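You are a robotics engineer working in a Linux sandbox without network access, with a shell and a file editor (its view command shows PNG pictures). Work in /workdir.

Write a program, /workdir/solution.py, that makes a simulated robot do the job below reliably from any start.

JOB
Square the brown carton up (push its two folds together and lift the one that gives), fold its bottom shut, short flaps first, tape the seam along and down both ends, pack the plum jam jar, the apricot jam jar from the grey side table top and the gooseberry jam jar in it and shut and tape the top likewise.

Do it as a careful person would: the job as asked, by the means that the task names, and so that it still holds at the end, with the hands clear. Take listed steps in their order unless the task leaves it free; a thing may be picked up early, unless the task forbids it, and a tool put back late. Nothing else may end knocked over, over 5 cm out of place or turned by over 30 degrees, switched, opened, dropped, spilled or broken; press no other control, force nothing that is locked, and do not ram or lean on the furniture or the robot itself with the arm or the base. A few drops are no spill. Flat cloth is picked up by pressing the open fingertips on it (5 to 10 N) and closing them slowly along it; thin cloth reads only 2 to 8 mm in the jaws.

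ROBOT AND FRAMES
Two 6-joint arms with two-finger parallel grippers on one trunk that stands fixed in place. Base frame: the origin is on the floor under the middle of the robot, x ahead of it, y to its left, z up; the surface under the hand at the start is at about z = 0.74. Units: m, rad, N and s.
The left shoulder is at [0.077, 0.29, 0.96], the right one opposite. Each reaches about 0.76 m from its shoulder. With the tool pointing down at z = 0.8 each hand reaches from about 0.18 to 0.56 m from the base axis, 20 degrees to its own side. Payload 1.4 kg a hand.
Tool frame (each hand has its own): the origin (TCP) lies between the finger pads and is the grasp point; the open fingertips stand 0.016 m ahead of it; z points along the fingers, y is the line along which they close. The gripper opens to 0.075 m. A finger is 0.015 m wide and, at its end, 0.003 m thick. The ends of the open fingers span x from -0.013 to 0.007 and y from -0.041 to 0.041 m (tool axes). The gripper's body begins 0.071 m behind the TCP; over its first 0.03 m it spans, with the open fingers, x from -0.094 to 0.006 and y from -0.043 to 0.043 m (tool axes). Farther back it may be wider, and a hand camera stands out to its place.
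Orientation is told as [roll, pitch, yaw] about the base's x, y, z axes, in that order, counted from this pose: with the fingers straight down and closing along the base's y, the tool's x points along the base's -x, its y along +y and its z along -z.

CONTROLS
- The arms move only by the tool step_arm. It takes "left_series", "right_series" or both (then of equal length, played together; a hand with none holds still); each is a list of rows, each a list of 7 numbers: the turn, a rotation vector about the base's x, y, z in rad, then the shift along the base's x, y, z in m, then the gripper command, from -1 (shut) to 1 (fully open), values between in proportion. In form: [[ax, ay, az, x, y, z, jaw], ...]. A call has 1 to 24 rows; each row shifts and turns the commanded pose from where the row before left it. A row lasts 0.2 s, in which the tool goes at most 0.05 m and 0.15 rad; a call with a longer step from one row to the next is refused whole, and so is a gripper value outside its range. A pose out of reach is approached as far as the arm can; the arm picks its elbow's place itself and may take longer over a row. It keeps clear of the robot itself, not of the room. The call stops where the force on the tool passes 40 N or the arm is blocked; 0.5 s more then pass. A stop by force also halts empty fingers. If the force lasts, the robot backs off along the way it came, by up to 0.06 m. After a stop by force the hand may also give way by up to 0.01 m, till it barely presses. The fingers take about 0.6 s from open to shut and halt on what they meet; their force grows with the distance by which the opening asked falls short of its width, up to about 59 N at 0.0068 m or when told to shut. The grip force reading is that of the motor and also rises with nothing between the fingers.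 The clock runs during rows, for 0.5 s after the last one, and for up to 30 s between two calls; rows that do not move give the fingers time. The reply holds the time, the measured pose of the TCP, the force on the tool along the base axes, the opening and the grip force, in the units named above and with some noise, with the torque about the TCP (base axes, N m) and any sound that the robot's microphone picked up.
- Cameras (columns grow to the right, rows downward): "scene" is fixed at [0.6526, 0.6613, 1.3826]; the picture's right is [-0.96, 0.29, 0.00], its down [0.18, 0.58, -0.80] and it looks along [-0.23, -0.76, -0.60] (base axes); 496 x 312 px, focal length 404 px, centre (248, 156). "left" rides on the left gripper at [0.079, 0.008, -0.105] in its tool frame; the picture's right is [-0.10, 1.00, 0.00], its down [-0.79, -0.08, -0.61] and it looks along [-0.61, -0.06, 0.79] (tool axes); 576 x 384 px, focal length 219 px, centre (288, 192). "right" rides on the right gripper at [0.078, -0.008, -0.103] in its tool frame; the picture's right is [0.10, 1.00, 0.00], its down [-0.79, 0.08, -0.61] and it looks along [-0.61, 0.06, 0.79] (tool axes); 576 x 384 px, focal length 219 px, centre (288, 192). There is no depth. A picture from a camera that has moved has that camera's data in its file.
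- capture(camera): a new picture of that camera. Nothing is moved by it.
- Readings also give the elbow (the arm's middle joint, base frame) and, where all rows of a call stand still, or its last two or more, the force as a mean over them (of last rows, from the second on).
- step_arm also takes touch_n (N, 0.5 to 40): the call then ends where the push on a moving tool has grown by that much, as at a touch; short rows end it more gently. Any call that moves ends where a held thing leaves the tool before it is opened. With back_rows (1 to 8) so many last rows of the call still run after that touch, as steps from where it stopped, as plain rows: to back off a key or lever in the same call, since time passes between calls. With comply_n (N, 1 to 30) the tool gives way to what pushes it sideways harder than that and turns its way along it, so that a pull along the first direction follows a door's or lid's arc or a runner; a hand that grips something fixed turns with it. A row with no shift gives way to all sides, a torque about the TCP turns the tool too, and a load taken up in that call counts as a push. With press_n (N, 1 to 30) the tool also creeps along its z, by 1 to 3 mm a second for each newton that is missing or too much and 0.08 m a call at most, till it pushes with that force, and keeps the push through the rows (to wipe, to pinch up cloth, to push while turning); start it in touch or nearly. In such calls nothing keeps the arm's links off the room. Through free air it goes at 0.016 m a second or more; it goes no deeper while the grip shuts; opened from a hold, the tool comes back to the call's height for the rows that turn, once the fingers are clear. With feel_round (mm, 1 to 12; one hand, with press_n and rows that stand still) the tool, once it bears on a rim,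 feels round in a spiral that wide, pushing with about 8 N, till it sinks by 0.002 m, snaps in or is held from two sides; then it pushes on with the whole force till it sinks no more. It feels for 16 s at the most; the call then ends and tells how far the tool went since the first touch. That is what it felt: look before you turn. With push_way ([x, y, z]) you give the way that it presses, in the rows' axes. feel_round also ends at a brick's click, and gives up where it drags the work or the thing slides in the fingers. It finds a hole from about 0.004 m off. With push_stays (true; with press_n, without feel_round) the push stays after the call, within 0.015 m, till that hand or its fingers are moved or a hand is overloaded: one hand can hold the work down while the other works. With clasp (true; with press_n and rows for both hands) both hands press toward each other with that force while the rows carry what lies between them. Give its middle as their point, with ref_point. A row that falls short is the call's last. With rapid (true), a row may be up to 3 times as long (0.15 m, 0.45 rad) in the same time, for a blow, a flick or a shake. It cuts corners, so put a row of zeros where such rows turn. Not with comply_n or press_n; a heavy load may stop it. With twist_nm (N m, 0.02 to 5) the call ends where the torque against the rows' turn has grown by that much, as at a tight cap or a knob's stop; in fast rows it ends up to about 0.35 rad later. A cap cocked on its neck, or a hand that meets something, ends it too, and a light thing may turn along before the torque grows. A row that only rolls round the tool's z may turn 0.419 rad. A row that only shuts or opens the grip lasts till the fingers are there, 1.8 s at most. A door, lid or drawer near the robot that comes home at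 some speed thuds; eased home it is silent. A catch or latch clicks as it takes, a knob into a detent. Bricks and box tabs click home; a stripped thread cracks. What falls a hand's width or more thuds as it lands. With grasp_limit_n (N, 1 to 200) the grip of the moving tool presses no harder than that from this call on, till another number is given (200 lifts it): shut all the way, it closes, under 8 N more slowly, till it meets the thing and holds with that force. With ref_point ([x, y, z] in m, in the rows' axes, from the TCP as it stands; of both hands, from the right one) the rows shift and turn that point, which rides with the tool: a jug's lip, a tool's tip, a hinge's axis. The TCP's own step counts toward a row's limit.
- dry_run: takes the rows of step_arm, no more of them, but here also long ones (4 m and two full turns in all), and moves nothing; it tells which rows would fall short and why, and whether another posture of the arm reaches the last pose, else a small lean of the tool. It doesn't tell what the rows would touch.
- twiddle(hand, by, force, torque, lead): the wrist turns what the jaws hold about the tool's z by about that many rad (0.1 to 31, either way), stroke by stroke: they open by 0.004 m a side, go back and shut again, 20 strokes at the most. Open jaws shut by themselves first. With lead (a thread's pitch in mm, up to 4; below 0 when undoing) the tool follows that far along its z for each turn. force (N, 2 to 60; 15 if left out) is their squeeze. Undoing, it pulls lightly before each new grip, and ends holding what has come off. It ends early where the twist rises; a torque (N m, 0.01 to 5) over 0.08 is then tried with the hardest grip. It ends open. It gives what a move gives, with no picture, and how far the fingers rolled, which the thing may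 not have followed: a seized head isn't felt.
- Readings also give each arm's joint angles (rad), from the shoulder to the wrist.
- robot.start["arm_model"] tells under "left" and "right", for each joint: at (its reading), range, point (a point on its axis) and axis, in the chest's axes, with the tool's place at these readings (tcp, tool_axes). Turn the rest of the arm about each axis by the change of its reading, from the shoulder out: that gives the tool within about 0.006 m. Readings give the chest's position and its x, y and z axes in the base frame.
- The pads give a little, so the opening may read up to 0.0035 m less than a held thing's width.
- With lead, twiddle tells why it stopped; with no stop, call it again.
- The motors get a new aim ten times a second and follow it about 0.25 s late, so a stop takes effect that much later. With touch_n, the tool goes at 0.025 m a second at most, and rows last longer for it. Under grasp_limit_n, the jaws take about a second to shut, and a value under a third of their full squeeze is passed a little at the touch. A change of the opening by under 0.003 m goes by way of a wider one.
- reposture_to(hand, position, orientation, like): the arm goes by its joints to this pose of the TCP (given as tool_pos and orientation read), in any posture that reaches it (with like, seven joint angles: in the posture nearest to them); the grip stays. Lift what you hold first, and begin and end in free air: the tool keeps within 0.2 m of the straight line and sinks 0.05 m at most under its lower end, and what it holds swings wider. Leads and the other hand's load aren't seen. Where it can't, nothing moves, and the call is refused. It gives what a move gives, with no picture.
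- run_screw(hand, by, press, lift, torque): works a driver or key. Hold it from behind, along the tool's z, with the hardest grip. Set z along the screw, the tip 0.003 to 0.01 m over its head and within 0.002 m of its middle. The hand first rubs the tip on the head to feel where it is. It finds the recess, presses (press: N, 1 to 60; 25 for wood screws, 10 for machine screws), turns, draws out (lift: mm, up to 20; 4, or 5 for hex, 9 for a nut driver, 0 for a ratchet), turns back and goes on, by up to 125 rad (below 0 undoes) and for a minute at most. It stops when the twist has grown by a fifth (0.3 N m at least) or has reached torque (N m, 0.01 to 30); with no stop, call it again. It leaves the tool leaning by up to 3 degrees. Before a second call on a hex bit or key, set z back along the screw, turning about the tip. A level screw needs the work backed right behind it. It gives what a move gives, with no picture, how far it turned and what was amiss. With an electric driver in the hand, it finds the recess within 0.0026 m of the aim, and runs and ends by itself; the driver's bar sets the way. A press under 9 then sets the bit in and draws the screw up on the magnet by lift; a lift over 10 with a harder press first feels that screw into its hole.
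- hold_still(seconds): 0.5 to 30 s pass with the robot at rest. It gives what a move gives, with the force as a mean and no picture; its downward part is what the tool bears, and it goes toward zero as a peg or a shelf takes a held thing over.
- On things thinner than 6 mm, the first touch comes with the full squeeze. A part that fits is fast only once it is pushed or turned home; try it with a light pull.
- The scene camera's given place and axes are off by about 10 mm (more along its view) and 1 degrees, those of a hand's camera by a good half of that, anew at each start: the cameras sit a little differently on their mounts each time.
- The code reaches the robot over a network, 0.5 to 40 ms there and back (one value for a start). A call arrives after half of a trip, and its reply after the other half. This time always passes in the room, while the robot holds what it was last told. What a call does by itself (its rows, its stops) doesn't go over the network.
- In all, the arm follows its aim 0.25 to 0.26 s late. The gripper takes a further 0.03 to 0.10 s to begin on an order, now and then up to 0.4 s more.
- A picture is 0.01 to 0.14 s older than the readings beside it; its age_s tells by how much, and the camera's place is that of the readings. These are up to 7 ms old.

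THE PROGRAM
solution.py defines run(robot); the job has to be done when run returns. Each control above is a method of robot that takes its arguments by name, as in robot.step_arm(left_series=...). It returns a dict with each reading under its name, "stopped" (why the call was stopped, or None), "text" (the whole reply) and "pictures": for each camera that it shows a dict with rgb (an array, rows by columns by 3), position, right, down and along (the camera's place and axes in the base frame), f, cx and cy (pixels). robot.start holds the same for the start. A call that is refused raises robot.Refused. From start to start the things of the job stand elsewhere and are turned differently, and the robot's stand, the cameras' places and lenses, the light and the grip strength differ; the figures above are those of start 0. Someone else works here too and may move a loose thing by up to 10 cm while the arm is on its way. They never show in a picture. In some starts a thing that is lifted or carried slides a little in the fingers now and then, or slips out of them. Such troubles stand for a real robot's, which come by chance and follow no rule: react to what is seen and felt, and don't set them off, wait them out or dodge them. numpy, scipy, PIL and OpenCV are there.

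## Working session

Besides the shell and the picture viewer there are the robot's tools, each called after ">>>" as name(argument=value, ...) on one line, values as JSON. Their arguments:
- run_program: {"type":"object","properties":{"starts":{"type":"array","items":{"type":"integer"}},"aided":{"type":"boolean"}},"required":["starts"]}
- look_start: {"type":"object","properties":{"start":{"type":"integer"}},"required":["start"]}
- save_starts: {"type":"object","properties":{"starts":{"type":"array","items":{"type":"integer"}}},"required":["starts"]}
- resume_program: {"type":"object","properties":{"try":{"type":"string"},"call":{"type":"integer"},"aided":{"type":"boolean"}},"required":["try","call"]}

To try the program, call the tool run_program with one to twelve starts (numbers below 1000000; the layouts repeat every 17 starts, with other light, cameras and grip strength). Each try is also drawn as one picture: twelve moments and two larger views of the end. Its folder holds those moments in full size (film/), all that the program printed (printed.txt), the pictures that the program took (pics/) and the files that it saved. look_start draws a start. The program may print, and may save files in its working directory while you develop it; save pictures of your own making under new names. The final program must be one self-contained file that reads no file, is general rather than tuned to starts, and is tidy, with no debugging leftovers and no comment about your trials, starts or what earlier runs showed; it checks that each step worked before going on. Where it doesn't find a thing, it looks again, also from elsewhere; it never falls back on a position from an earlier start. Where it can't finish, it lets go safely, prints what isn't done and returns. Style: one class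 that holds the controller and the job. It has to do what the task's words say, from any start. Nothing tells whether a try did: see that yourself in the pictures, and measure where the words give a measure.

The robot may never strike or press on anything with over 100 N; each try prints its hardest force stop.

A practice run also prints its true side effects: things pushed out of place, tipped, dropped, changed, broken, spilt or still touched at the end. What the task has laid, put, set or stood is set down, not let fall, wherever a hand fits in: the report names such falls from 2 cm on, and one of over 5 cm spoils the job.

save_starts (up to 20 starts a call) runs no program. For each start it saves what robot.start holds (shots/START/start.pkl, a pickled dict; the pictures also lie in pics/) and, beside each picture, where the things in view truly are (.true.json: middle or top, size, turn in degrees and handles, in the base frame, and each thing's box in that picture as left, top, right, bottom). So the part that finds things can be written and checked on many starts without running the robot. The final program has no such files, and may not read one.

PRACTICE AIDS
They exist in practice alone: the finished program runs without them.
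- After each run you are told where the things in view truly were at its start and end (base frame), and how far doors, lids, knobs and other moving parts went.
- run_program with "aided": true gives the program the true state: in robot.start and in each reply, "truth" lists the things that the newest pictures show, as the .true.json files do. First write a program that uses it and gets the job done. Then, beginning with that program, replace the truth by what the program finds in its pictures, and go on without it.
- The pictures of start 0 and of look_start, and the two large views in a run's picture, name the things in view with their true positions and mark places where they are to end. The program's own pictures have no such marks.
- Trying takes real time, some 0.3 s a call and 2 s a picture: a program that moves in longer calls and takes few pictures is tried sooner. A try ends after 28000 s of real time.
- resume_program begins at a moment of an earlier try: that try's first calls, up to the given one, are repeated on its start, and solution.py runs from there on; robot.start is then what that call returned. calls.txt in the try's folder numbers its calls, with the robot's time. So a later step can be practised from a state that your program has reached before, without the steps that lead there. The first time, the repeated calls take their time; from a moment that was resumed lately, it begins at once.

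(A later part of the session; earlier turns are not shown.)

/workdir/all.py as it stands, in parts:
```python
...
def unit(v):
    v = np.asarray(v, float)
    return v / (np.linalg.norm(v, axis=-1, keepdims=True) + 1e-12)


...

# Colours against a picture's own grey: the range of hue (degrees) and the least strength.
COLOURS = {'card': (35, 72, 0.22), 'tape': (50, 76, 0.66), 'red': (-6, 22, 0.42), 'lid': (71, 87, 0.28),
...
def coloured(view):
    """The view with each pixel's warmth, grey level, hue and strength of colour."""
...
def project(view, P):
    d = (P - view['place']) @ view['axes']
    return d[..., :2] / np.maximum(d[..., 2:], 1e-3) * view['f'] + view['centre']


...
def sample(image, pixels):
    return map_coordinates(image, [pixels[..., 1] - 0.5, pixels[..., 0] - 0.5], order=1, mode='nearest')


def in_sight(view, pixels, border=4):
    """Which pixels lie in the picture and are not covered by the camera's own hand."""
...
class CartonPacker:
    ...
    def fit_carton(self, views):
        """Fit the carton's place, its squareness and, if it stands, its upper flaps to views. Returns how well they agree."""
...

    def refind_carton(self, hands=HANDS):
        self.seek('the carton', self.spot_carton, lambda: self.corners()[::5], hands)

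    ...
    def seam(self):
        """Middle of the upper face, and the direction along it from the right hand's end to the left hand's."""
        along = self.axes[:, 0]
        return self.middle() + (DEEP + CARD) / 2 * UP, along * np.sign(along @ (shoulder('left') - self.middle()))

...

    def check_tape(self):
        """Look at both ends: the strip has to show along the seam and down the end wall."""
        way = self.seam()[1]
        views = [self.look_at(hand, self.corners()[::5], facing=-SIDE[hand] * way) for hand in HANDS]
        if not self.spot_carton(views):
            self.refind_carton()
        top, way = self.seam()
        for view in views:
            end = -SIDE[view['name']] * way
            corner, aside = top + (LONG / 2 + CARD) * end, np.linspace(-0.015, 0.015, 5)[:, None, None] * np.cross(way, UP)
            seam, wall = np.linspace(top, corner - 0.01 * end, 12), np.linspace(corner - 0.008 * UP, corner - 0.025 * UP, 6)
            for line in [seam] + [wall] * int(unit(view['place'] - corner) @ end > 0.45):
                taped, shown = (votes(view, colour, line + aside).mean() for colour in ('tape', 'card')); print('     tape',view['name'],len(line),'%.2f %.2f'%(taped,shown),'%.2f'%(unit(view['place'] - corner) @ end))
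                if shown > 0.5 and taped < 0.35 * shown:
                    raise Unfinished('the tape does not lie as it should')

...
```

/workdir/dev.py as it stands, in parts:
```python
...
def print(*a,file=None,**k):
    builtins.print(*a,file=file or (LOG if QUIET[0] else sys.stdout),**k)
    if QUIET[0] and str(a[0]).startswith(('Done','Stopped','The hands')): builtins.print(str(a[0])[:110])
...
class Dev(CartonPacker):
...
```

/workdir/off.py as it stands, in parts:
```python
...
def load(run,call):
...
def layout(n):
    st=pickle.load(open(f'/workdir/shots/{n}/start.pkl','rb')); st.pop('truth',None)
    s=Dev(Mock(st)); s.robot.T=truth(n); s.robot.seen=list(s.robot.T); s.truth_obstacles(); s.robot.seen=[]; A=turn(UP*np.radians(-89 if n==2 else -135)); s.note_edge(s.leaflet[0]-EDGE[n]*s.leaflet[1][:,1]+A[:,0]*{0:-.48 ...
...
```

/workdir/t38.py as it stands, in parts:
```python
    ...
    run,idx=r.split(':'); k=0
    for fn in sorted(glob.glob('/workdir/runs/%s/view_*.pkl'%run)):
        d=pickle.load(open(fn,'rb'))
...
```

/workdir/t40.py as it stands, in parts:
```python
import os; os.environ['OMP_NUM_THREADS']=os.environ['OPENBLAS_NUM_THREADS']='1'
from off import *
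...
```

View /workdir/v/m.png

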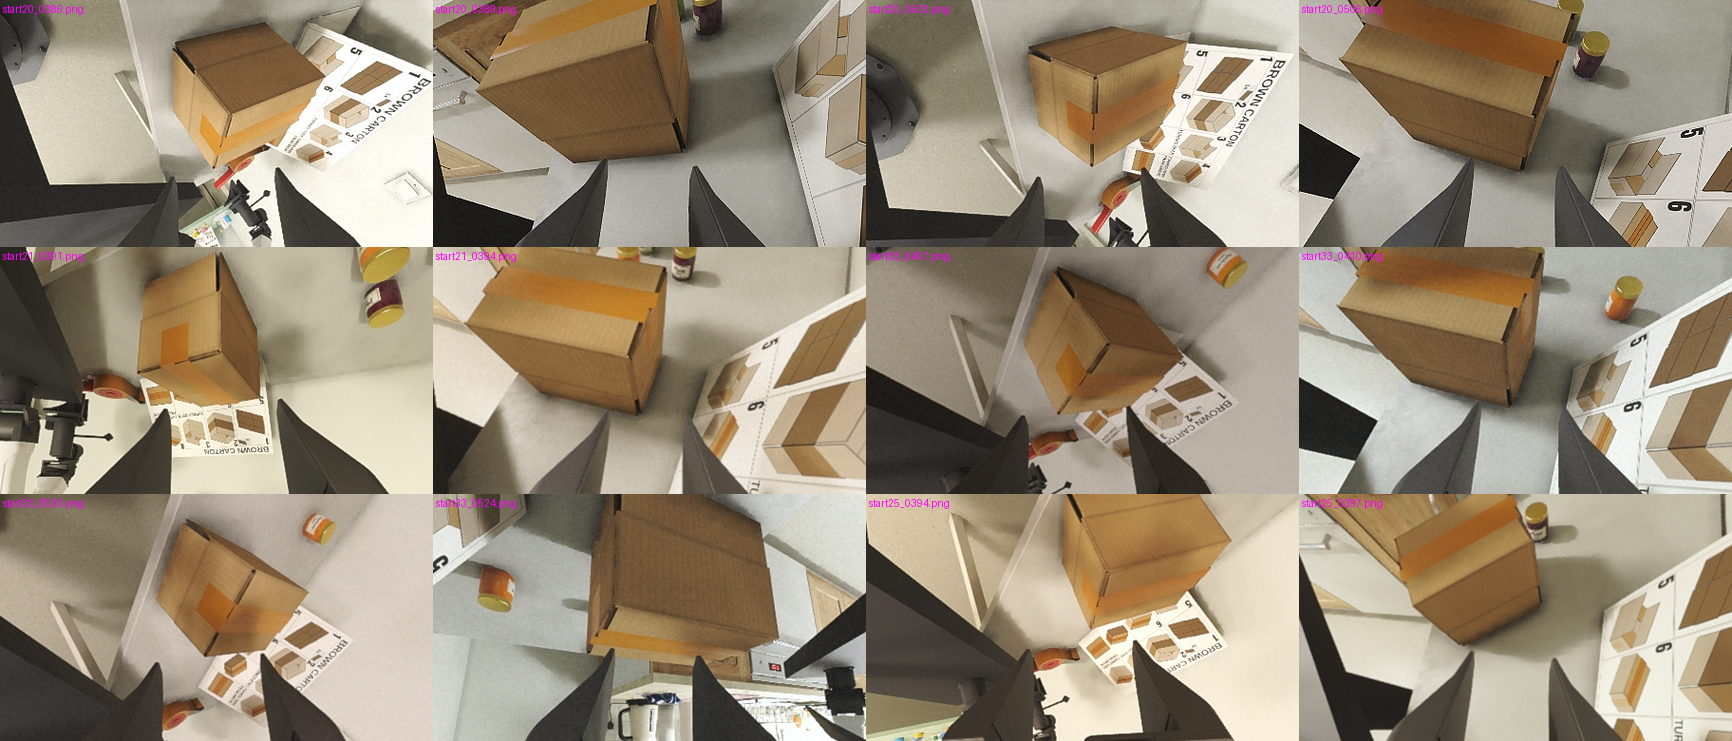

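```bash
cd /workdir; cat > t41.py <<'EOF'
import os; os.environ['OMP_NUM_THREADS']=os.environ['OPENBLAS_NUM_THREADS']='1'
from off import *
def contrast(view,line,across):
    pts=line+vec(-0.012,0,0.012,-0.045,0.045)[:,None,None]*across
    px=project(view,pts); st,hue=sample(view['strength'],px),np.radians(sample(view['hue'],px))
    tint=st*np.exp(1j*hue); ok=in_sight(view,px).all(0)&(st[3:]>0.2).all(0)
    return np.where(ok,np.abs(tint[:3].mean(0)-tint[3:].mean(0)),np.nan)
def w(r):
    out=[]; vs=[]
    for fn in sorted(glob.glob(r+'/view_*.pkl')):
        d=pickle.load(open(fn,'rb'))
        if 'check_tape' in d['stack'] and 'refind_carton' not in d['stack']: vs.append((fn,d))
    for (fa,a),(fb,b) in zip(vs[::2],vs[1::2]):
        s=layout(0); s.__dict__.update({k:v for k,v in b['state'].items() if v is not None}); s.edge=None
        views=[coloured(x['view']) for x in (a,b)]; Dev.fit_carton(s,views)
        top,way=s.seam(); across=np.cross(way,UP)
        line=top+np.linspace(-0.09,0.09,10)[:,None]*way
        c=np.array([contrast(v,line,across) for v in views])
        o='%s %s seam '%(r[5:].replace('start',''),fa[-8:-4])+' '.join('%2.0f'%(100*x) if x==x else ' -' for x in np.fmax(*c))
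        for v in views:
            end=-SIDE[v['name']]*way; corner=top+0.104*end
            o+=' | %.2f '%(unit(v['place']-corner)@end)+' '.join('%2.0f'%(100*x) if x==x else ' -' for x in contrast(v,corner-vec(0.012,0.022,0.032,0.075)[:,None]*UP,across))
        out.append(o)
    return out
from multiprocessing import Pool
with Pool(2) as P:
    for o in P.imap(w,sorted(glob.glob('runs/076*')+glob.glob('runs/079*'))):
        for l in o: print(l)
EOF
python t41.py 2>&1 | tail -40
```

```text
076_0 0365 seam 46 48 47 44 40 36 31 26 28 31 | 0.63 67 64 62  6 | 0.10  - 10 10  -
076_0 0704 seam 41 39 29 22 26 30 30 35 37 44 | 0.57 66 64 62 42 | 0.34 23 23 23  -
076_1 0523 seam 43 42 39 42  5  2  3  6 20 31 | 0.63 61 58 58  2 | 0.22  1  2  4  0
076_1 0624 seam 45 46 22 23 23 23 25 25 28  - | 0.31  - 34 33  3 | 0.17  7  7  9  1
076_13 0578 seam 51 44 41 37 32 31 28 27 30 33 | 0.50 53 54 54  3 | 0.29 17 14 12  2
076_13 0684 seam  -  -  -  -  -  - 31 34 38 40 | 0.74 72 70 69  2 | 0.30  -  -  -  0
076_14 0363 seam 54 52 48 44 40 37 36 35 35 40 | 0.64 57 56 56  6 | 0.19  4  5  6  4
076_15 0400 seam 72  4  3  4  3  3  4  5 32 34 | 0.55 75 72 72  3 | 0.06  3  8  2  4
076_15 0508 seam 20 19 50 50 40 22 26 29 32 39 | 0.63 69 64 66  4 | 0.23  -  9 12  2
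076_15 0610 seam 30 33 34 32 32 31 32 35 37 40 | 0.40 51 48 47  3 | 0.16  -  - 19  3
076_15 0948 seam 60 51 51 49 43 35 36 38 42 45 | 0.41 44 42 40 33 | 0.30  -  -  -  -
076_15 1056 seam 44 46 44 44 43 34 35 37 40 45 | 0.32 32 35 34 32 | 0.37 24 26 27  -
076_16 0369 seam 25 22 41 40 39 35 37 40 41 41 | 0.37 60 56 53  3 | 0.25  -  9 11  1
076_16 0536 seam 58 57 49 45 45 32 30  - 25 29 | 0.46 46 44 49  3 | -0.01 14 44  -  -
076_5 0431 seam 35 32 27 24 26 31 34 37 38 44 | 0.69 53 53 53  1 | 0.45 25 21 23  1
076_7 0391 seam 45 44 43 45 46 48 47 42 41 41 | 0.66 58 57 53  6 | 0.21  4  4  3  2
076_7 0492 seam  - 48 50 46 43 42 39 35 34 35 | 0.60 64 60 56  3 | 0.30  - 10  9  1
076_7 0601 seam  - 49 42 38 33 27 20 26 28 32 | 0.60 66 64 64  2 | 0.19  -  -  7  2
076_7 0707 seam 37 37 41 52 47 37 37 38 40 41 | 0.41 49 48 47  2 | 0.17  4  5  4  2
079_19 0363 seam 37 33 43 45 46 47 51 50 53 59 | 0.55 63 58 61  2 | 0.22  -  -  -  1
079_20 0386 seam  - 16 19 22  - 28 37 32 34 37 | 0.42 71 68 64  0 | 0.15  -  -  -  1
079_20 0503 seam 54 47 46 42 40 18 19 19 21 23 | 0.56 39 37 42  6 | -0.01  -  -  -  -
079_20 0623 seam 58 58 58 57 54 49 49 45 38 33 | 0.42 69 61 62  1 | -0.13  -  -  - 32
079_20 0972 seam  - 31 56 52 48 39 39 44 47 49 | 0.42 51 48 45 34 | 0.44  -  -  - 27
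079_20 1091 seam  - 21 58 53 53 47 49 46 36 39 | 0.70 66 64 64 50 | 0.21  -  -  -  -
079_21 0391 seam 63 63 61 55 47 44 43 34 25 17 | 0.67 59 59 60  3 | 0.18 11 10  9  1
079_21 0508 seam  -  - 18 21 25 29 29 29 30 33 | 0.59 62 60 59  3 | 0.33  -  8 12  2
079_22 0414 seam 69 65 63 65 59 53 46 40 41 43 | 0.56 71 73 71  3 | 0.25 27 27 22  6
079_23 0519 seam 48 45 46 48 49 48 44 42 38 41 | 0.64 57 54 57  9 | 0.17  8  8  4  2
079_25 0394 seam  - 12 47 44 35 24  5  3  6  9 | 0.56 21 18 18  3 | -0.01  -  - 10  5
079_27 0382 seam 19 20 23 26 53 54 53 48 39 39 | 0.41 63 58 55  3 | 0.16  -  7  9  2
079_28 0393 seam  -  -  -  -  - 11 11  7  3  3 | 0.58  3  2  1  1 | 0.04  -  -  -  -
079_29 0560 seam  - 14 18 21 26 29 30 31 29 29 | 0.38 38 38 37  5 | 0.00  -  -  -  6
079_31 0387 seam 52 49 48 45 39 39 38 36 31 38 | 0.63 66 65 60  4 | 0.28 24 18 17  2
079_31 0897 seam 58 53 52 51 49 47 44 39 43 45 | 0.66 64 63 63 50 | 0.26  - 27 28 22
079_33 0407 seam 58 55 47 44 39 12 17 17 18 22 | 0.61 59 61 64  2 | 0.16  7  5  7  2
079_33 0520 seam  -  - 48 45 21 19 15 14 18 23 | 0.78 55 51 53  1 | 0.12  3  4  4  3
079_33 0641 seam 20 19 17 15 17 19  -  -  - 25 | 0.51 38 34 39  1 | 0.16  -  -  6  1
079_33 0978 seam 63 64 59 62 62 54 45 45 46 50 | 0.68 71 72 73 63 | 0.33 23 16 19  -
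```

```bash
cd /workdir && ls && wc -l src/*.py dev.py && cat dev.py && cat solution.py && cat ed.py
```

```text
__pycache__
all.py
an1.py
an2.py
an3.py
an4.py
an5.py
an6.py
an7.py
an8.py
bak
body.py
build.py
data.py
dev.py
e1.py
ed.py
header.txt
lay.py
lib.py
log.txt
lv.py
model.py
mont.py
off.py
ov.py
pics
rd.py
runs
shots
solution.py
src
start0
t1.py
t10.py
t11.py
t12.py
t13.py
t14.py
t15.py
t16.py
t17.py
t18.py
t19.py
t2.py
t20.py
t21.py
t22.py
t23.py
t24.py
t25.py
t26.py
t27.py
t28.py
t29.py
t3.py
t30.py
t31.py
t32.py
t33.py
t34.py
t35.py
t36.py
t37.py
t38.py
t39.py
t4.py
t40.py
t41.py
t5.py
t6.py
t7.py
t8.py
t9.py
tips.py
v
viz.py
vw.py
   225 src/a_geometry.py
   241 src/b_things.py
   480 src/c_motion.py
   247 src/ca_sight.py
   211 src/d_carton.py
   190 src/e_flaps.py
   155 src/f_tape.py
   133 src/g_jars.py
   103 src/h_layout.py
   103 src/k_job.py
   173 dev.py
  2261 total
import traceback,glob,pickle,os,sys,time,json
open('/workdir/all.py','w').write(''.join(open(_f).read() for _f in sorted(glob.glob('/workdir/src/*.py'))))
exec(compile(open('/workdir/all.py').read(),'/workdir/all.py','exec'))
LOG=open('log.txt','w',buffering=1)
np.set_printoptions(precision=4,suppress=True,linewidth=170)
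import builtins
QUIET=[False]; SPY=[False]
def print(*a,file=None,**k):
    builtins.print(*a,file=file or (LOG if QUIET[0] else sys.stdout),**k)
    if QUIET[0] and str(a[0]).startswith(('Done','Stopped','The hands')): builtins.print(str(a[0])[:110])
def say(*a):
    builtins.print(*a); builtins.print(*a,file=LOG)
def f(v,d=0): return '('+','.join('%.*f'%(d,x+0.) for x in np.round(v,d))+')'
class Spy:
    def __init__(s,robot): s._r=robot; s.start=robot.start; s.Refused=robot.Refused; s.n=0; s.last=None; s.T={}; s.seen=[]; s.note(robot.start)
    def note(s,r):
        if r.get('truth'): s.seen=[t['name'].replace('brown carton ','') for t in r['truth']]; s.T.update(zip(s.seen,r['truth']))
    def __getattr__(s,k):
        def call(**kw):
            r=getattr(s._r,k)(**kw); s.n+=1; s.last=k; s.note(r)
            for l in r['text'].split('\n'):
                if 'out of reach' in l or 'sound' in l or 'heard' in l: print('   [%d] %s'%(s.n,l[:200]))
            if r.get('stopped'): print('   [%d] STOP %s'%(s.n,r['stopped'][:160]))
            return r
        return call
class Dev(CartonPacker):
    def __init__(s,robot,run=None,call=None):
        spy=Spy(robot); t=robot.start['t']
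        if t>0:
            for fn in sorted(glob.glob('/workdir/runs/*/ck_*_%.1f.pkl'%t if run is None else '/workdir/runs/%s*/ck_%d_*.pkl'%(run,call)),reverse=True):
                d,n,T,rp=pickle.load(open(fn,'rb'))
                if np.abs(np.array(rp['right_tool_pos']+rp['left_tool_pos'])-(list(robot.start['right_tool_pos'])+list(robot.start['left_tool_pos']))).max()<(0.0015 if run is None else 0.02): break
            else: raise RuntimeError('no checkpoint')
            s.jars={}; s.square=False; s.packed=set(); s.idle=set(); s.heard=set(); s.lens={h:dict(name=h,f=219.,centre=vec(288,192)) for h in HANDS}; s.__dict__.update(d); s.robot=spy; spy.n=n; spy.T={**T,**spy.T}; s.reply=robot.start; s.obstacles={}; s.rebuild()
        else: super().__init__(spy)
    first=0; upto=None
    def steps(s): return super().steps()[s.first:s.upto]
    def send(s,goals):
        try: super().send(goals)
        except Unfinished:
            for h in goals: print('      gaps',h,{n:int(g*1000) for n,g in s.gaps(h,s.joints(h),other=s.joints(OTHER[h])).items() if g<0.05},f(s.joints(h),2))
            raise
    def choose(s,what,hand,p,R,cost,width=0.0,enough=0.02,**o):
        sc,i=s.best(hand,p,R,cost,width,enough,**o)
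        if i is None:
            q=s.posture(hand,p,np.broadcast_to(R,p.shape+(3,))); m=joint_margin(q); ok=np.nonzero(m.min(1)>0.03)[0]
            print('  no choice',hand,'feasible per column',(m>0.03).sum(0),'all',len(ok),'of',len(m))
            if len(ok):
                ok=ok[::len(ok)//300+1]; g=s.gaps(hand,q[ok],width=width,**o); k=np.minimum.reduce(list(g.values())).min(1).argmax()
                print('   best room',{n:f(x[k]*1000) for n,x in g.items() if x[k].min()<0.005})
            else:
                k=m.min(1).argmax(); print('   best',f(m[k],2),f(q[k,m[k].argmin()],2))
            raise Unfinished(what+' is out of reach')
        return i
    def route(s,hand,goal,width,ignore=()):
        r=super().route(hand,goal,width,ignore)
        if r is None:
            for q in (s.aim[hand],goal): print('   no route',hand,f(true_pose(hand,q,s.errors[hand])[0],3),f(q,2),{n:int(g*1000) for n,g in s.gaps(hand,q,width,ignore).items() if g<0.04})
        return r
    def rebuild(s):
        e=s.edge; s.note_leaflet(*s.leaflet); s.note_edge(*e); s.note_gun(*s.gun)
        for n,p in s.jars.items(): s.note_jar(n,p)
        for v in s.held.values():
            if v: v['obstacle']=s.obstacles.get(v['name']) if v['obstacle'] else None
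        s.obstacles={k:v for k,v in s.obstacles.items() if k in getattr(s,'okeys',s.obstacles)}
    def ck(s,name):
        name={'finding':'found','squaring':'squared','standing':'standing','shutting':'taped','looking':'packed'}.get(name.split()[0]) or ('gun' if 'gun' in name else 'flipped' if 'over' in name.split() else name.split()[2] if 'packing' in name else name)
        d={k:v for k,v in s.__dict__.items() if k not in ('robot','reply','obstacles','held')}
        d['held']={h:v and {**v,'obstacle':bool(v['obstacle'])} for h,v in s.held.items()}; d['okeys']=list(s.obstacles)
        if s.robot.last!='step_arm': s.stay(1)
        pickle.dump((d,s.robot.n,s.robot.T,{k:list(s.reply[k]) for k in ('right_tool_pos','left_tool_pos')}),open('ck_%d_%.1f.pkl'%(s.robot.n,s.reply['t']),'wb')); print('CK',name,'call',s.robot.n,'t %.0f cpu %.0f'%(s.reply['t'],time.process_time())); s.cks=getattr(s,'cks',[])+['%s:%d'%(name,s.robot.n)]
    def trouble(s,e):
        t='!%d %s @%s'%(s.robot.n,str(e)[:70],'<'.join(x.name for x in traceback.extract_tb(e.__traceback__)[:0:-1] if x.name not in ('<lambda>','send','play','go','persist'))); print(t); s.cks=getattr(s,'cks',[])+['\n'+t+'\n']
        if s.robot.T: s.look('scene'); s.state()
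    def spot_gun(s,views):
        ok=super().spot_gun(views); o='     gun %s %s'%(ok,f(np.array(s.sure),2))
        if 'red tape gun' in s.robot.seen and s.gun is not None:
            p,A=s.truth_gun(); o+=' err%s %.1f tilt %s'%(f((s.gun[0]-p)*1000),rotvec(s.gun[1]@A.T)[2]*57.3,s.robot.T['red tape gun']['tilt'])
        print('[%d]'%s.robot.n,o); return ok
    def spot_jar(s,name,views):
        s.sure=(0,0); ok=super().spot_jar(name,views); o='     jar %s %s %s'%(name,ok,f(np.array(s.sure),2)); t=s.robot.T.get(name+' jam jar')
        if t and name in s.jars: o+=' err%s tilt %s %s'%(f((s.jars[name]-s.cal(t['centre'])+0.031*UP)*1000),t.get('tilt'),'' if t['name'] in s.robot.seen else 'old')
        print('[%d]'%s.robot.n,o); return ok
    def spot_carton(s,views):
        was=s.middle(); ok=super().spot_carton(views)
        print('[%d]'%s.robot.n,'     carton',ok,'moved',f((s.middle()-was)*1000),'y',f(s.axes[:,1],2),'open %.1f'%np.degrees(s.opening),' '.join('%s%s:%d'%(k[0][0],k[1][0],np.degrees(x)) for k,x in s.flaps.items() if abs(x)>0.03)); s.compare(); return ok
    def compare(s):
        if sum(n.endswith(('flap','wall')) for n in s.robot.seen)<3: return
        keep=s.origin,s.axes,s.opening,dict(s.flaps); s.truth_carton(); s.origin,s.axes,s.opening,s.flaps=keep
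    def calibrate(s,views,**k):
        n=super().calibrate(views,**k)
        if 'inside' in s.robot.T:
            o,a=s.truth_flat(); s.gauge=(s.axes@a.T,s.origin-s.axes@a.T@o); print('gauge',f((s.origin-o)*1000,1),f(rotvec(s.axes@a.T)*1000))
        return n
    def spot_leaflet(s,views):
        ok=super().spot_leaflet(views); t=s.robot.T.get('carton leaflet')
        if t: M=turn(UP*np.radians(t['yaw'])); print('     leaflet err',f((s.leaflet[0]-s.cal(vec(*t['centre'][:2],.74)-0.0965*M[:,1]))@M*1000),'%.1f'%(rotvec(s.leaflet[1]@M.T)[2]*57.3))
        return ok
    def truth_obstacles(s):
        T=s.robot.T
        for n,t in T.items():
            if 'jar' in n and (n in s.robot.seen or n.split()[0] not in s.jars): s.note_jar(n.split()[0],s.cal(t['centre'])-0.031*UP)
        for n,p in s.jars.items(): s.note_jar(n,p)
        if not any(s.held.values()):
            if 'red tape gun' in s.robot.seen or ('red tape gun' in T and getattr(s,'gun',None) is None): s.note_gun(*s.truth_gun())
            elif getattr(s,'gun',None) is not None: s.note_gun(*s.gun)
        if 'carton leaflet' in T:
            t=T['carton leaflet']; M=s.gauge[0]@turn(UP*np.radians(t['yaw'])); p=s.cal(vec(*t['centre'][:2],.74)); s.note_leaflet(p-0.0965*M[:,1],M)
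    def look(s,name):
        v=super().look(name); st=[x.name for x in traceback.extract_stack()[-5:-1]]
        pickle.dump(dict(view={k:x for k,x in v.items() if k not in('warm','grey','hue','strength','evidence')},T=s.robot.T,seen=s.robot.seen,gauge=s.gauge,stack=st,
             state={k:getattr(s,k,None) for k in ('origin','axes','opening','flaps','gun','jars','errors','mount','aim','leaflet','jaw','square')},held={h:x and x['name'] for h,x in s.held.items()}),open('view_%04d.pkl'%s.robot.n,'wb'))
        return v
    def truth_flat(s):
        t=s.robot.T['inside']; u=heading(np.radians(t['yaw']+180)); v=np.cross(u,UP)
        return vec(*t['top'][:2],.74)+0.042*v,np.column_stack([u,v,UP])
    def loc(s,p): return (p-s.origin)@s.axes
    def show(s,*hands,pt=None):
        o='[%d]'%s.robot.n; pt0=pt
        for h in hands:
            pt=s.working_point(h) if pt0 is None else pt0
            p,R=s.pose(h); a,Ra=s.aimed(h)
            o+=' |%s tip%s e%s r%.0f F%s w%.1f'%(h[0],f(s.loc(p+R@pt)*1000,1),f((p+R@pt-a-Ra@pt)@s.axes*1000,1),np.linalg.norm(rotvec(R@Ra.T))*57.3,f(s.exerted(h,pt)@s.axes,1),s.width(h)*1000)
        print(o)
    def state(s):
        if not s.robot.T or s.origin is None: return
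        T=s.robot.T; o=' '.join('%s%s:%d'%(n[0],n.split()[1][0],T[n]['now']) for n in sorted(s.robot.seen) if 'now' in T[n] and abs(T[n]['now'])>1.5 and not n.startswith(('back wall','right wall')))
        t=T.get('brown carton',{}); print('    ',o,'| F',f((s.loc(s.cal(t.get('centre',(0,0,0))))-(0,0,0.002))*1000),t.get('yaw'),t.get('tilt'),'' if 'brown carton' in s.robot.seen else 'old')
    gauge=(np.eye(3),np.zeros(3))
    def cal(s,p): return s.gauge[0]@np.array(p,float)+s.gauge[1]
    def truth_carton(s):
        """Carton pose, opening and flaps from the newest true state."""
        T=s.robot.T; names=[n for n in s.robot.seen if n.endswith(('flap','wall')) or n=='brown carton']
        key=lambda n:'front' if n=='brown carton' else n.split()[0] if n.endswith('wall') else tuple(n.split()[:2])
        for n in names:
            if n.endswith('flap'): s.flaps[key(n)]=np.radians(T[n]['now'])
            if n.endswith('wall'): s.opening=np.radians(180-T[n]['now'] if 'back' in n else T[n]['now'])
        P=carton_panels(s.opening,s.flaps); a=[];b=[]
        for n in names:
            o,A,lo,hi=P[key(n)]; a.append(o+A@(lo+hi)/2); b.append(s.cal(T[n]['centre']))
        a,b=np.array(a),np.array(b); U,S,V=np.linalg.svd((b-b.mean(0)).T@(a-a.mean(0))); M=U@np.diag([1,1,-np.linalg.det(U@V)])@V
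        o=b.mean(0)-M@a.mean(0); print('     truth',len(a),'res %.1f'%(np.abs(a@M.T+o-b).max()*1000),'moved',f((o-s.origin)*1000),f(rotvec(M@s.axes.T)*57.3,1),'open %.1f'%np.degrees(s.opening),' '.join('%s%s:%d'%(k[0][0],k[1][0],np.degrees(x)) for k,x in s.flaps.items() if abs(x)>0.03))
        s.origin,s.axes=o,M
    def spy(s,cam='scene'):
        if SPY[0] and s.robot.T: s.look(cam); s.compare()
    def probe(s,names):
        if not SPY[0]: return
        s.robot.capture(camera='scene'); s.robot.capture(camera='left') if SPY[0]>1 else 0
        keep=s.origin,s.axes,s.opening,dict(s.flaps); T=s.robot.T; o=''
        import io,contextlib
        s.truth_carton()
        for h,n in names.items():
            p,R=s.pose(h); c,A=s.panel(n); w=s.width(h); t=[(p+R@(TIP+k*Y*w/2)-c)@A for k in (-1,1)]; t.sort(key=lambda x:x[2])
            o+='  %s flap %.0f outer%s inner%s w%.0f give%s'%(h[0],np.degrees(s.flaps.get(n,0)),f(t[0]*1000),f(t[1]*1000),w*1000,f(s.give(h)*1000))
        print('      ',o); s.origin,s.axes,s.opening,s.flaps=keep
    def truth_gun(s):
        t=s.robot.T['red tape gun']; g=getattr(s,'gauge',(np.eye(3),0)); return g[0]@vec(*t['centre'])+g[1],g[0]@turn(UP*np.radians(t['yaw']))
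    def gunstate(s):
        t=s.robot.T['red tape gun']; print('     gun',f(np.array(t['centre'])*1000),t['yaw'],t['tilt'],t.get('handles'),'' if 'red tape gun' in s.robot.seen else 'old')
    def give(s,h):
        return (solve_arm(h,*s.sent[h])-s.joints(h))
    def peek(s,h,target,want,dist=(0.16,0.26)):
        P,R,q=s.viewpoints(h,target,dist,count=30000,steep=-0.1)
        d=unit(P+R@s.mount[h][0]-target); i=(d@unit(want)).argmax(); print('peek from',f(d[i],2))
        s.travel(h,P[i],R[i]); return s.look(h)
class Taper:
    def __init__(t,s,*a): t.s=s; t.top,t.way=a or s.seam(); t.B=np.column_stack([t.way,np.cross(UP,t.way),UP]); t.a=1.68
    def rep(t,tag):
        s=t.s; p,R=s.pose('right'); q=p+R@s.held['right']['point']-t.top; F=s.exerted('right'); pl,Rl=s.pose('left'); X=R@GUN_IN_TOOL[:,0]@t.B
        print('[%d]'%s.robot.n,tag,'roller',f(q@t.B*1000,1),'a %.0f'%np.degrees(np.arctan2(-X[2],-X[0])),'F',f(F@t.B,1),'left',f((pl+Rl@TIP-t.top)@t.B*1000),f(s.exerted('left')@t.B,1))
    def to(t,x,z,F=None,step=0.005,a=None,rest=0):
        s=t.s; t.a=t.a if a is None else np.radians(a)
        s.go(right=[s.gun_pose(t.top+x*t.way+z*UP,t.way,t.a)],step=step,swing=0.05,pushes=None if F is None else {'right':F[0]*t.way+F[1]*UP},rest=rest); t.rep('%d %d'%(x*1000,z*1000))
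import os; os.environ['OMP_NUM_THREADS']=os.environ['OPENBLAS_NUM_THREADS']='1'
import sys; sys.path.insert(0,'/workdir')
from dev import *
cv2.setNumThreads(1)
def run(robot):
    QUIET[0]=True
    s=Dev(robot)
    try:
        s.work()
    except Exception as e:
        say('CRASH',repr(e),' '.join('%s:%d'%(x.name,x.lineno) for x in traceback.extract_tb(sys.exc_info()[2])[1:]),'call',s.robot.n)
    for c in ('scene',): s.look(c)
    say(' '.join(getattr(s,'cks',[])),'cpu %.0f'%time.process_time())
def sub(fn,a,b,n=1):
    fn=fn if '.' in fn else __import__('glob').glob('/workdir/src/%s_*'%fn)[0]
    s=open(fn).read(); assert s.count(a)>=1,(fn,a); open(fn,'w').write(s.replace(a,b) if n==0 else s.replace(a,b,n))
def cut(fn,a,b,new):
    fn=fn if '.' in fn else __import__('glob').glob('/workdir/src/%s_*'%fn)[0]
    s=open(fn).read(); i=s.index(a); j=len(s) if b is None else s.index(b,i+1); open(fn,'w').write(s[:i]+new+s[j:])
```

```bash
cd /workdir && cat src/e_flaps.py
```

```text
    # ------------------------------------------------------------ flaps

    def seam(self):
        """Middle of the upper face, and the direction along it from the right hand's end to the left hand's."""
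        along = self.axes[:, 0]
        return self.middle() + (DEEP + CARD) / 2 * UP, along * np.sign(along @ (shoulder('left') - self.middle()))

    def upper_flaps(self):
        """The short flaps and the long flaps that are uppermost, each by the hand that folds it."""
        end, way = 'top' if self.axes[2, 1] > 0 else 'bottom', self.seam()[1]
        short = sorted(('left', 'right'), key=lambda wall: self.panel(wall)[1][:, 2] @ way)
        long = sorted(('front', 'back'), key=lambda wall: self.panel(wall)[1][:, 2] @ np.cross(way, UP))
        return [{hand: (wall, end) for hand, wall in zip(HANDS, walls)} for walls in (short, long)]

    def flap_axes(self, name, angle):
        return self.axes @ carton_panels(self.opening, {name: angle})[name][1]

    def plan_stroke(self, hand, name, angles, aside, leans, cost, flaps, other=None, radius=0.057, widths=PADS_APART):
        """Poses at which the outer pad holds a flap at each angle. The candidates (rows) lean ahead and sideways."""
        along, _, inward = self.panel(name[0])[1].T
        origin, axes = carton_panels(self.opening, {name: angles})[name][:2]
        _, out, inner = np.moveaxis(self.axes @ axes, -1, 0)
        ahead, sideways, flip = (np.broadcast_to(a, (len(cost), len(angles)))[..., None] for a in leans)
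        R = frame(np.tan(ahead) * inward + np.tan(sideways) * along - UP, y=flip * (inward * np.cos(ahead) + UP * np.sin(ahead)))
        lead = CARD / 2 + 0.008 * np.abs(np.sum(R[..., 0] * inner, -1)) + 0.003 * np.maximum(-np.sum(flip * R[..., 1] * inner, -1), 0)
        p = self.at(*origin) + radius * out + aside - lead[..., None] * inner - spin(R, TIP - flip * Y * np.reshape(widths, (-1, 1)) / 2)
        i = self.choose(f'the {" ".join(name)} flap', hand, p, R, cost, PADS_APART, 0.006, tips=False, other=other,
                        flaps=flaps, ignore=['arm'] if other is None else [])
        print('stroke',hand,name,f(np.r_[ahead[i,-1],sideways[i,-1],flip[i,-1]],1))
        return list(zip(p[i], R[i]))

    def straddle(self, plans):
        """Bring the fingers down wide on both sides of upright flaps, and narrow them for the stroke."""
        for hand, ((p, R), *_) in plans.items():
            self.travel(hand, p + 0.035 * UP, R, jaw=jaw_for(0.056))
        self.confirm_carton(hand)
        self.go(**{h: plan[:1] for h, plan in plans.items()}, step=0.007)
        if max((self.pose(h)[0] - self.aimed(h)[0]) @ UP for h in plans) > 0.008:
            raise Unfinished('a finger came down on the edge of a flap')
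        self.settle(*plans)
        self.stay(3, jaws={h: jaw_for(PADS_APART) for h in plans})

    def flap_pushes(self, names, angles, force):
        """The pushes that hold flaps at some angles. Those of two hands cancel, so that the carton stays put."""
        pushes = {h: force * np.interp(angles[h], np.radians([-5, 0, 6, 20]), [0, 0.2, 0.6, 1]) * self.flap_axes(names[h], angles[h])[:, 2]
                  for h in names}
        if len(names) == 2:
            h = max(names, key=angles.get)
            out, limit = self.flap_axes(names[h], angles[h])[:, 1], 0.45 * np.linalg.norm(pushes[h])
            pushes[h] = pushes[h] + out * np.clip(-sum(pushes.values())[:2] @ out[:2] / (out[:2] @ out[:2] + 0.1), -limit, limit)
            levers = {h: self.aimed(h)[0] + self.aimed(h)[1] @ TIP - self.middle() for h in names}
            twist = sum(np.cross(levers[h], pushes[h])[2] for h in names)
            apart = sum(abs(levers[h] @ self.panel(names[h][0])[1][:, 2]) for h in names)
            for h in names:
                limit = 0.3 * np.linalg.norm(pushes[h])
                pushes[h] = pushes[h] + np.cross(UP, self.panel(names[h][0])[1][:, 2]) * np.clip(twist / apart, -limit, limit)
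        return pushes

    def strokes(self, names, angles, plans, force, steps):
        """Push flaps through planned steps. The hands wait for each other, and add to their pushes what they lag."""
        def reached(hand, k):
            return angles[hand][k] - self.lag(hand) @ self.flap_axes(names[hand], angles[hand][k])[:, 2] / 0.057

        extra = {h: np.zeros(3) for h in names}
        for k in steps:
            pushes = self.flap_pushes(names, {h: angles[h][k] for h in names}, force)
            for _ in range(6):
                self.go(**{h: plans[h][k:k + 1] for h in names}, step=0.004, pushes={h: pushes[h] + extra[h] for h in names})
                print('   ',k,*['%s %d>%d'%(h[0],np.degrees(angles[h][k]),np.degrees(reached(h,k)))+f(self.lag(h)@self.flap_axes(names[h],angles[h][k])*1000)+f(extra[h]@self.flap_axes(names[h],angles[h][k]),1) for h in names],file=LOG); self.probe(names)
                for h in names:
                    extra[h] += 0.7 * self.missing_push(h)
                    extra[h] /= max(1, np.linalg.norm(extra[h]) / (0.9 * force + 2))
                if all(reached(h, k) > min(angles[h][k] - 0.08, 1.36) and np.linalg.norm(self.lag(h)) < 0.008 + (angles[h][k] > 1.36) for h in names):
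                    break
            else:
                self.back_out(angles, {h: plans[h] for h in names}, k)
                raise Unfinished('a flap does not give')
            self.flaps.update({names[h]: SPRINGBACK * angles[h][k] for h in names})

    def back_out(self, angles, plans, k):
        """Go back from a step of the stroke as far as the flaps spring back, and lift the fingers off them."""
        sprung = max(min(np.searchsorted(angles[h], SPRINGBACK * angles[h][k]) for h in plans) - 1, 0)
        self.go(**{h: plan[sprung:k + 1][::-1] + [(plan[sprung][0] + 0.015 * UP, plan[sprung][1])] for h, plan in plans.items()},
                step=0.008, pushes={h: np.zeros(3) for h in plans})

    def fold_short(self):
        """Fold both short flaps at once. They spring half way back."""
        names = self.upper_flaps()[0]
        angles = np.radians([-5, 0, 6, 13, 20, 28, 37, 47, 58, 70, 80, 90, 99])
        flaps, plans, other = {name: np.maximum(angles, 0) for name in names.values()}, {}, None
        for hand in ('right', 'left'):
            ahead, sideways, flip = grid(np.arange(0.2, 1.05, 0.1) if hand == 'left' else [0.0], np.arange(-0.9, 0.91, 0.1), (-1, 1))
            aside = np.clip(0.05 * (self.opening - np.pi / 2), -0.01, 0.01) * self.panel(names[hand][0])[1][:, 0]
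            plans[hand] = self.plan_stroke(hand, names[hand], angles, aside, (ahead[:, None], sideways[:, None], flip[:, None]),
                                           np.abs(ahead - 0.6) + 0.5 * np.abs(sideways), flaps, other)
            other = np.array([self.posture(hand, *pose) for pose in plans[hand]])
        self.straddle(plans)
        self.strokes(names, {h: angles for h in HANDS}, plans, 4.5, range(1, len(angles)))
        self.back_out({h: angles for h in HANDS}, plans, len(angles) - 2)

    def overfold(self, name):
        """Pinch a half folded short flap against its wall, so far that it springs back to shut."""
        along, _, inward = self.panel(name[0])[1].T
        angles = np.radians([40, 55, 70, 85, 100, 115, 130, 140, 155])
        radii = vec(0.065, 0.06, 0.06, 0.06, 0.06, 0.058, 0.055, 0.052, 0.05)
        reach, heights = radii * np.sin(angles), radii * np.cos(angles) + 0.003
        widths = np.minimum(0.075, reach + CARD + vec(1, 1, 1, 1, 1, 0.01, 0.004, 0, 0))
        sideways, flip, ease = grid(np.arange(-0.3, 0.31, 0.1), (-1, 1), np.arange(0, 0.5, 0.1))
        R = frame(np.tan(sideways)[:, None] * along - UP, y=flip[:, None] * inward)[:, None]
        tips = (self.panel(name)[0] + (reach + CARD / 2)[:, None] * inward + heights[:, None] * UP
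                + 0.035 * np.sign(R[..., 0] @ along)[..., None] * along)
        outward = unit(np.cross(tips - shoulder('right'), UP)) * (ease[:, None] * np.maximum(heights, 0) / heights[0])[..., None]
        R = turn(outward) @ R
        p = tips - spin(R, TIP + (flip[:, None] * widths / 2)[..., None] * Y)
        i = self.choose(f'the {" ".join(name)} flap', 'right', p, R, np.abs(sideways) + 0.7 * ease, 0.075, ignore=['carton'])
        path = list(zip(p[i], R[i])); print('pinch',sideways[i],flip[i],ease[i])
        self.travel('right', path[0][0] + 0.005 * UP, path[0][1], jaw=1.0)
        self.go(right=path[:1], step=0.008)
        self.settle('right')
        self.go(right=path[1:5], step=0.005, pushes={'right': -3 * UP})
        for pose, width, force in zip(path[5:], widths[5:], (3, 3, 1.5, 1.5)):
            self.go(right=[pose], step=0.005, jaws={'right': jaw_for(width)}, pushes={'right': -force * UP}, rest=1)
        self.robot.hold_still(seconds=20)
        self.go(right=path[4:5], step=0.008, jaws={'right': 1.0}, pushes={'right': np.zeros(3)})
        self.go(right=[path[2], (path[0][0] + 0.005 * UP, path[0][1])], step=0.012)
        self.flaps[name] = np.pi / 2

    def fold_long(self, short=None):
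        """Fold both long flaps, the near one ahead, and keep them down under the two fingertips of the left hand.
        A short flap that would spring up is first pressed down, till the near flap covers it."""
        names, way = self.upper_flaps()[1], self.seam()[1]
        near = np.radians([-5, 0, 6, 12, 18, 25, 33, 42, 50, 58, 66, 77, 88])
        far = np.radians([-5, 0, 6, 12, 18, 25, 33, 40, 42, 42, 43, 48, 55, 62, 69, 76, 83, 90])
        wait = len(near) if short else 0
        angles = {'right': np.r_[near, [np.pi / 2] * (wait + len(far) - len(near))], 'left': far}
        flaps, plans = {short: np.radians(104)} if short else {}, {}
        sense = np.sign(self.panel(names['left'][0])[1][:, 0] @ way)
        sideways, flip = grid(np.arange(0.4, 1.15, 0.1), (-1, 1))
        flaps.update({names['right']: np.maximum(angles['right'][wait:], 0), names['left']: np.maximum(far, 0)})
        plans['left'] = self.plan_stroke('left', names['left'], far, 0.065 * way,
                                         (0.0, -sense * sideways[:, None], flip[:, None]), np.abs(sideways - 0.9), flaps)
        other = np.array([self.aim['left']] * wait + [self.posture('left', *pose) for pose in plans['left']])
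        flaps.update({names['right']: np.maximum(angles['right'], 0), names['left']: np.r_[np.zeros(wait), np.maximum(far, 0)]})
        ahead, sideways, flip = grid(np.arange(0.2, 1.05, 0.1), np.arange(-0.3, 0.71, 0.1), (-1, 1))
        share = np.interp(angles['right'], np.radians([0, 60]), [0.3, 1])
        plans['right'] = self.plan_stroke('right', names['right'], angles['right'], (0.01 if short else 0.037) * way,
                                          (ahead[:, None] * share, -sense * sideways[:, None], flip[:, None]),
                                          np.abs(ahead - 0.5) + np.abs(sideways - (0.4 if short else 0.2)), flaps, other, 0.054,
                                          np.where(angles['right'] < np.pi / 2, PADS_APART, 0))
        if short:
            flaps.update({names['right']: np.maximum(near, 0) * (near < 0.9), names['left']: 0.0})
            pressing = self.plan_pressing(short, flaps, np.array([self.posture('right', *pose) for pose in plans['right'][:wait]]))
        across = np.cross(way, UP)
        if short:
            self.travel('left', *pressing[0], jaw=-1.0)
            self.go(left=pressing[1:], step=0.005, pushes={'left': -5 * UP})
            self.stay(4, pushes={'left': -15 * UP - 2.5 * across}); self.show('left')
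            self.flaps[short] = np.pi / 2
        moving = {h: names[h] for h in (('right',) if short else HANDS)}
        self.straddle({h: plans[h] for h in moving})
        self.strokes(moving, angles, plans, 7.0, range(1, len(near)))
        self.go(right=plans['right'][-1:], step=0.003, jaws={'right': -1.0}, pushes={'right': -9 * UP + 2 * across})
        self.flaps[names['right']] = np.pi / 2
        if short:
            self.go(left=pressing[:1], step=0.008, pushes={'left': np.zeros(3)})
            self.straddle({'left': plans['left']})
            self.stay(3, pushes={'right': -17 * UP + 3.5 * across})
        self.strokes({'left': names['left']}, angles, plans, 7.0, range(len(near) - wait + bool(short), len(far) - 1))
        self.go(left=plans['left'][-1:], step=0.003, pushes={'left': -13 * UP}, rest=1); self.show(*HANDS); self.spy('left')
        self.flaps[names['left']] = np.pi / 2
        p, R = plans['right'][-1]
        self.go(right=[(p - 0.06 * R[:, 2], R)], step=0.01, pushes={'right': np.zeros(3)})
        p, R = plans['left'][-1]
        turns = turn(np.arange(0, 0.6, 0.05)[:, None] * unit(np.cross(R[:, 2], -UP))) @ R
        places = p + R @ TIP - turns @ TIP
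        i = self.choose('the seam', 'left', places[:, None], turns[:, None], 3 * np.abs(turns[:, 2, 2] + 0.89), PADS_APART, ignore=['carton', 'arm']); print('steep',np.arccos(-turns[i,2,2]))
        self.go(left=[(places[i], turns[i])], swing=0.05); self.show('left')

    def plan_pressing(self, name, flaps, other):
        """Poses that take a half folded short flap down onto the jars under the shut fingers, clear of the other hand."""
        way, angles = self.seam()[1], np.radians([25, 50, 70, 90, 104])
        tips = self.panel(name)[0] + 0.05 * self.flap_axes(name, angles)[..., 1] + 0.02 * np.cross(way, UP) + 0.005 * UP
        askew, tilt, roll = grid(np.arange(-0.3, 0.91, 0.15), np.arange(0.3, 0.9, 0.1), np.arange(-3, 3) * np.pi / 6)
        R = leaning(bearing(-way) + askew, tilt, roll)[:, None]
        p = tips[np.minimum(np.arange(len(other)) + 2, 4)] - R @ TIP
        i = self.choose(f'the {" ".join(name)} flap', 'left', p, R, 2 * np.abs(tilt - 0.45) + 0.3 * np.abs(askew - 0.3),
                        enough=0.012, tips=False, other=other, flaps=flaps)
        print('press',askew[i],tilt[i],roll[i])
        return [(tip - R[i, 0] @ TIP, R[i, 0]) for tip in tips]
```

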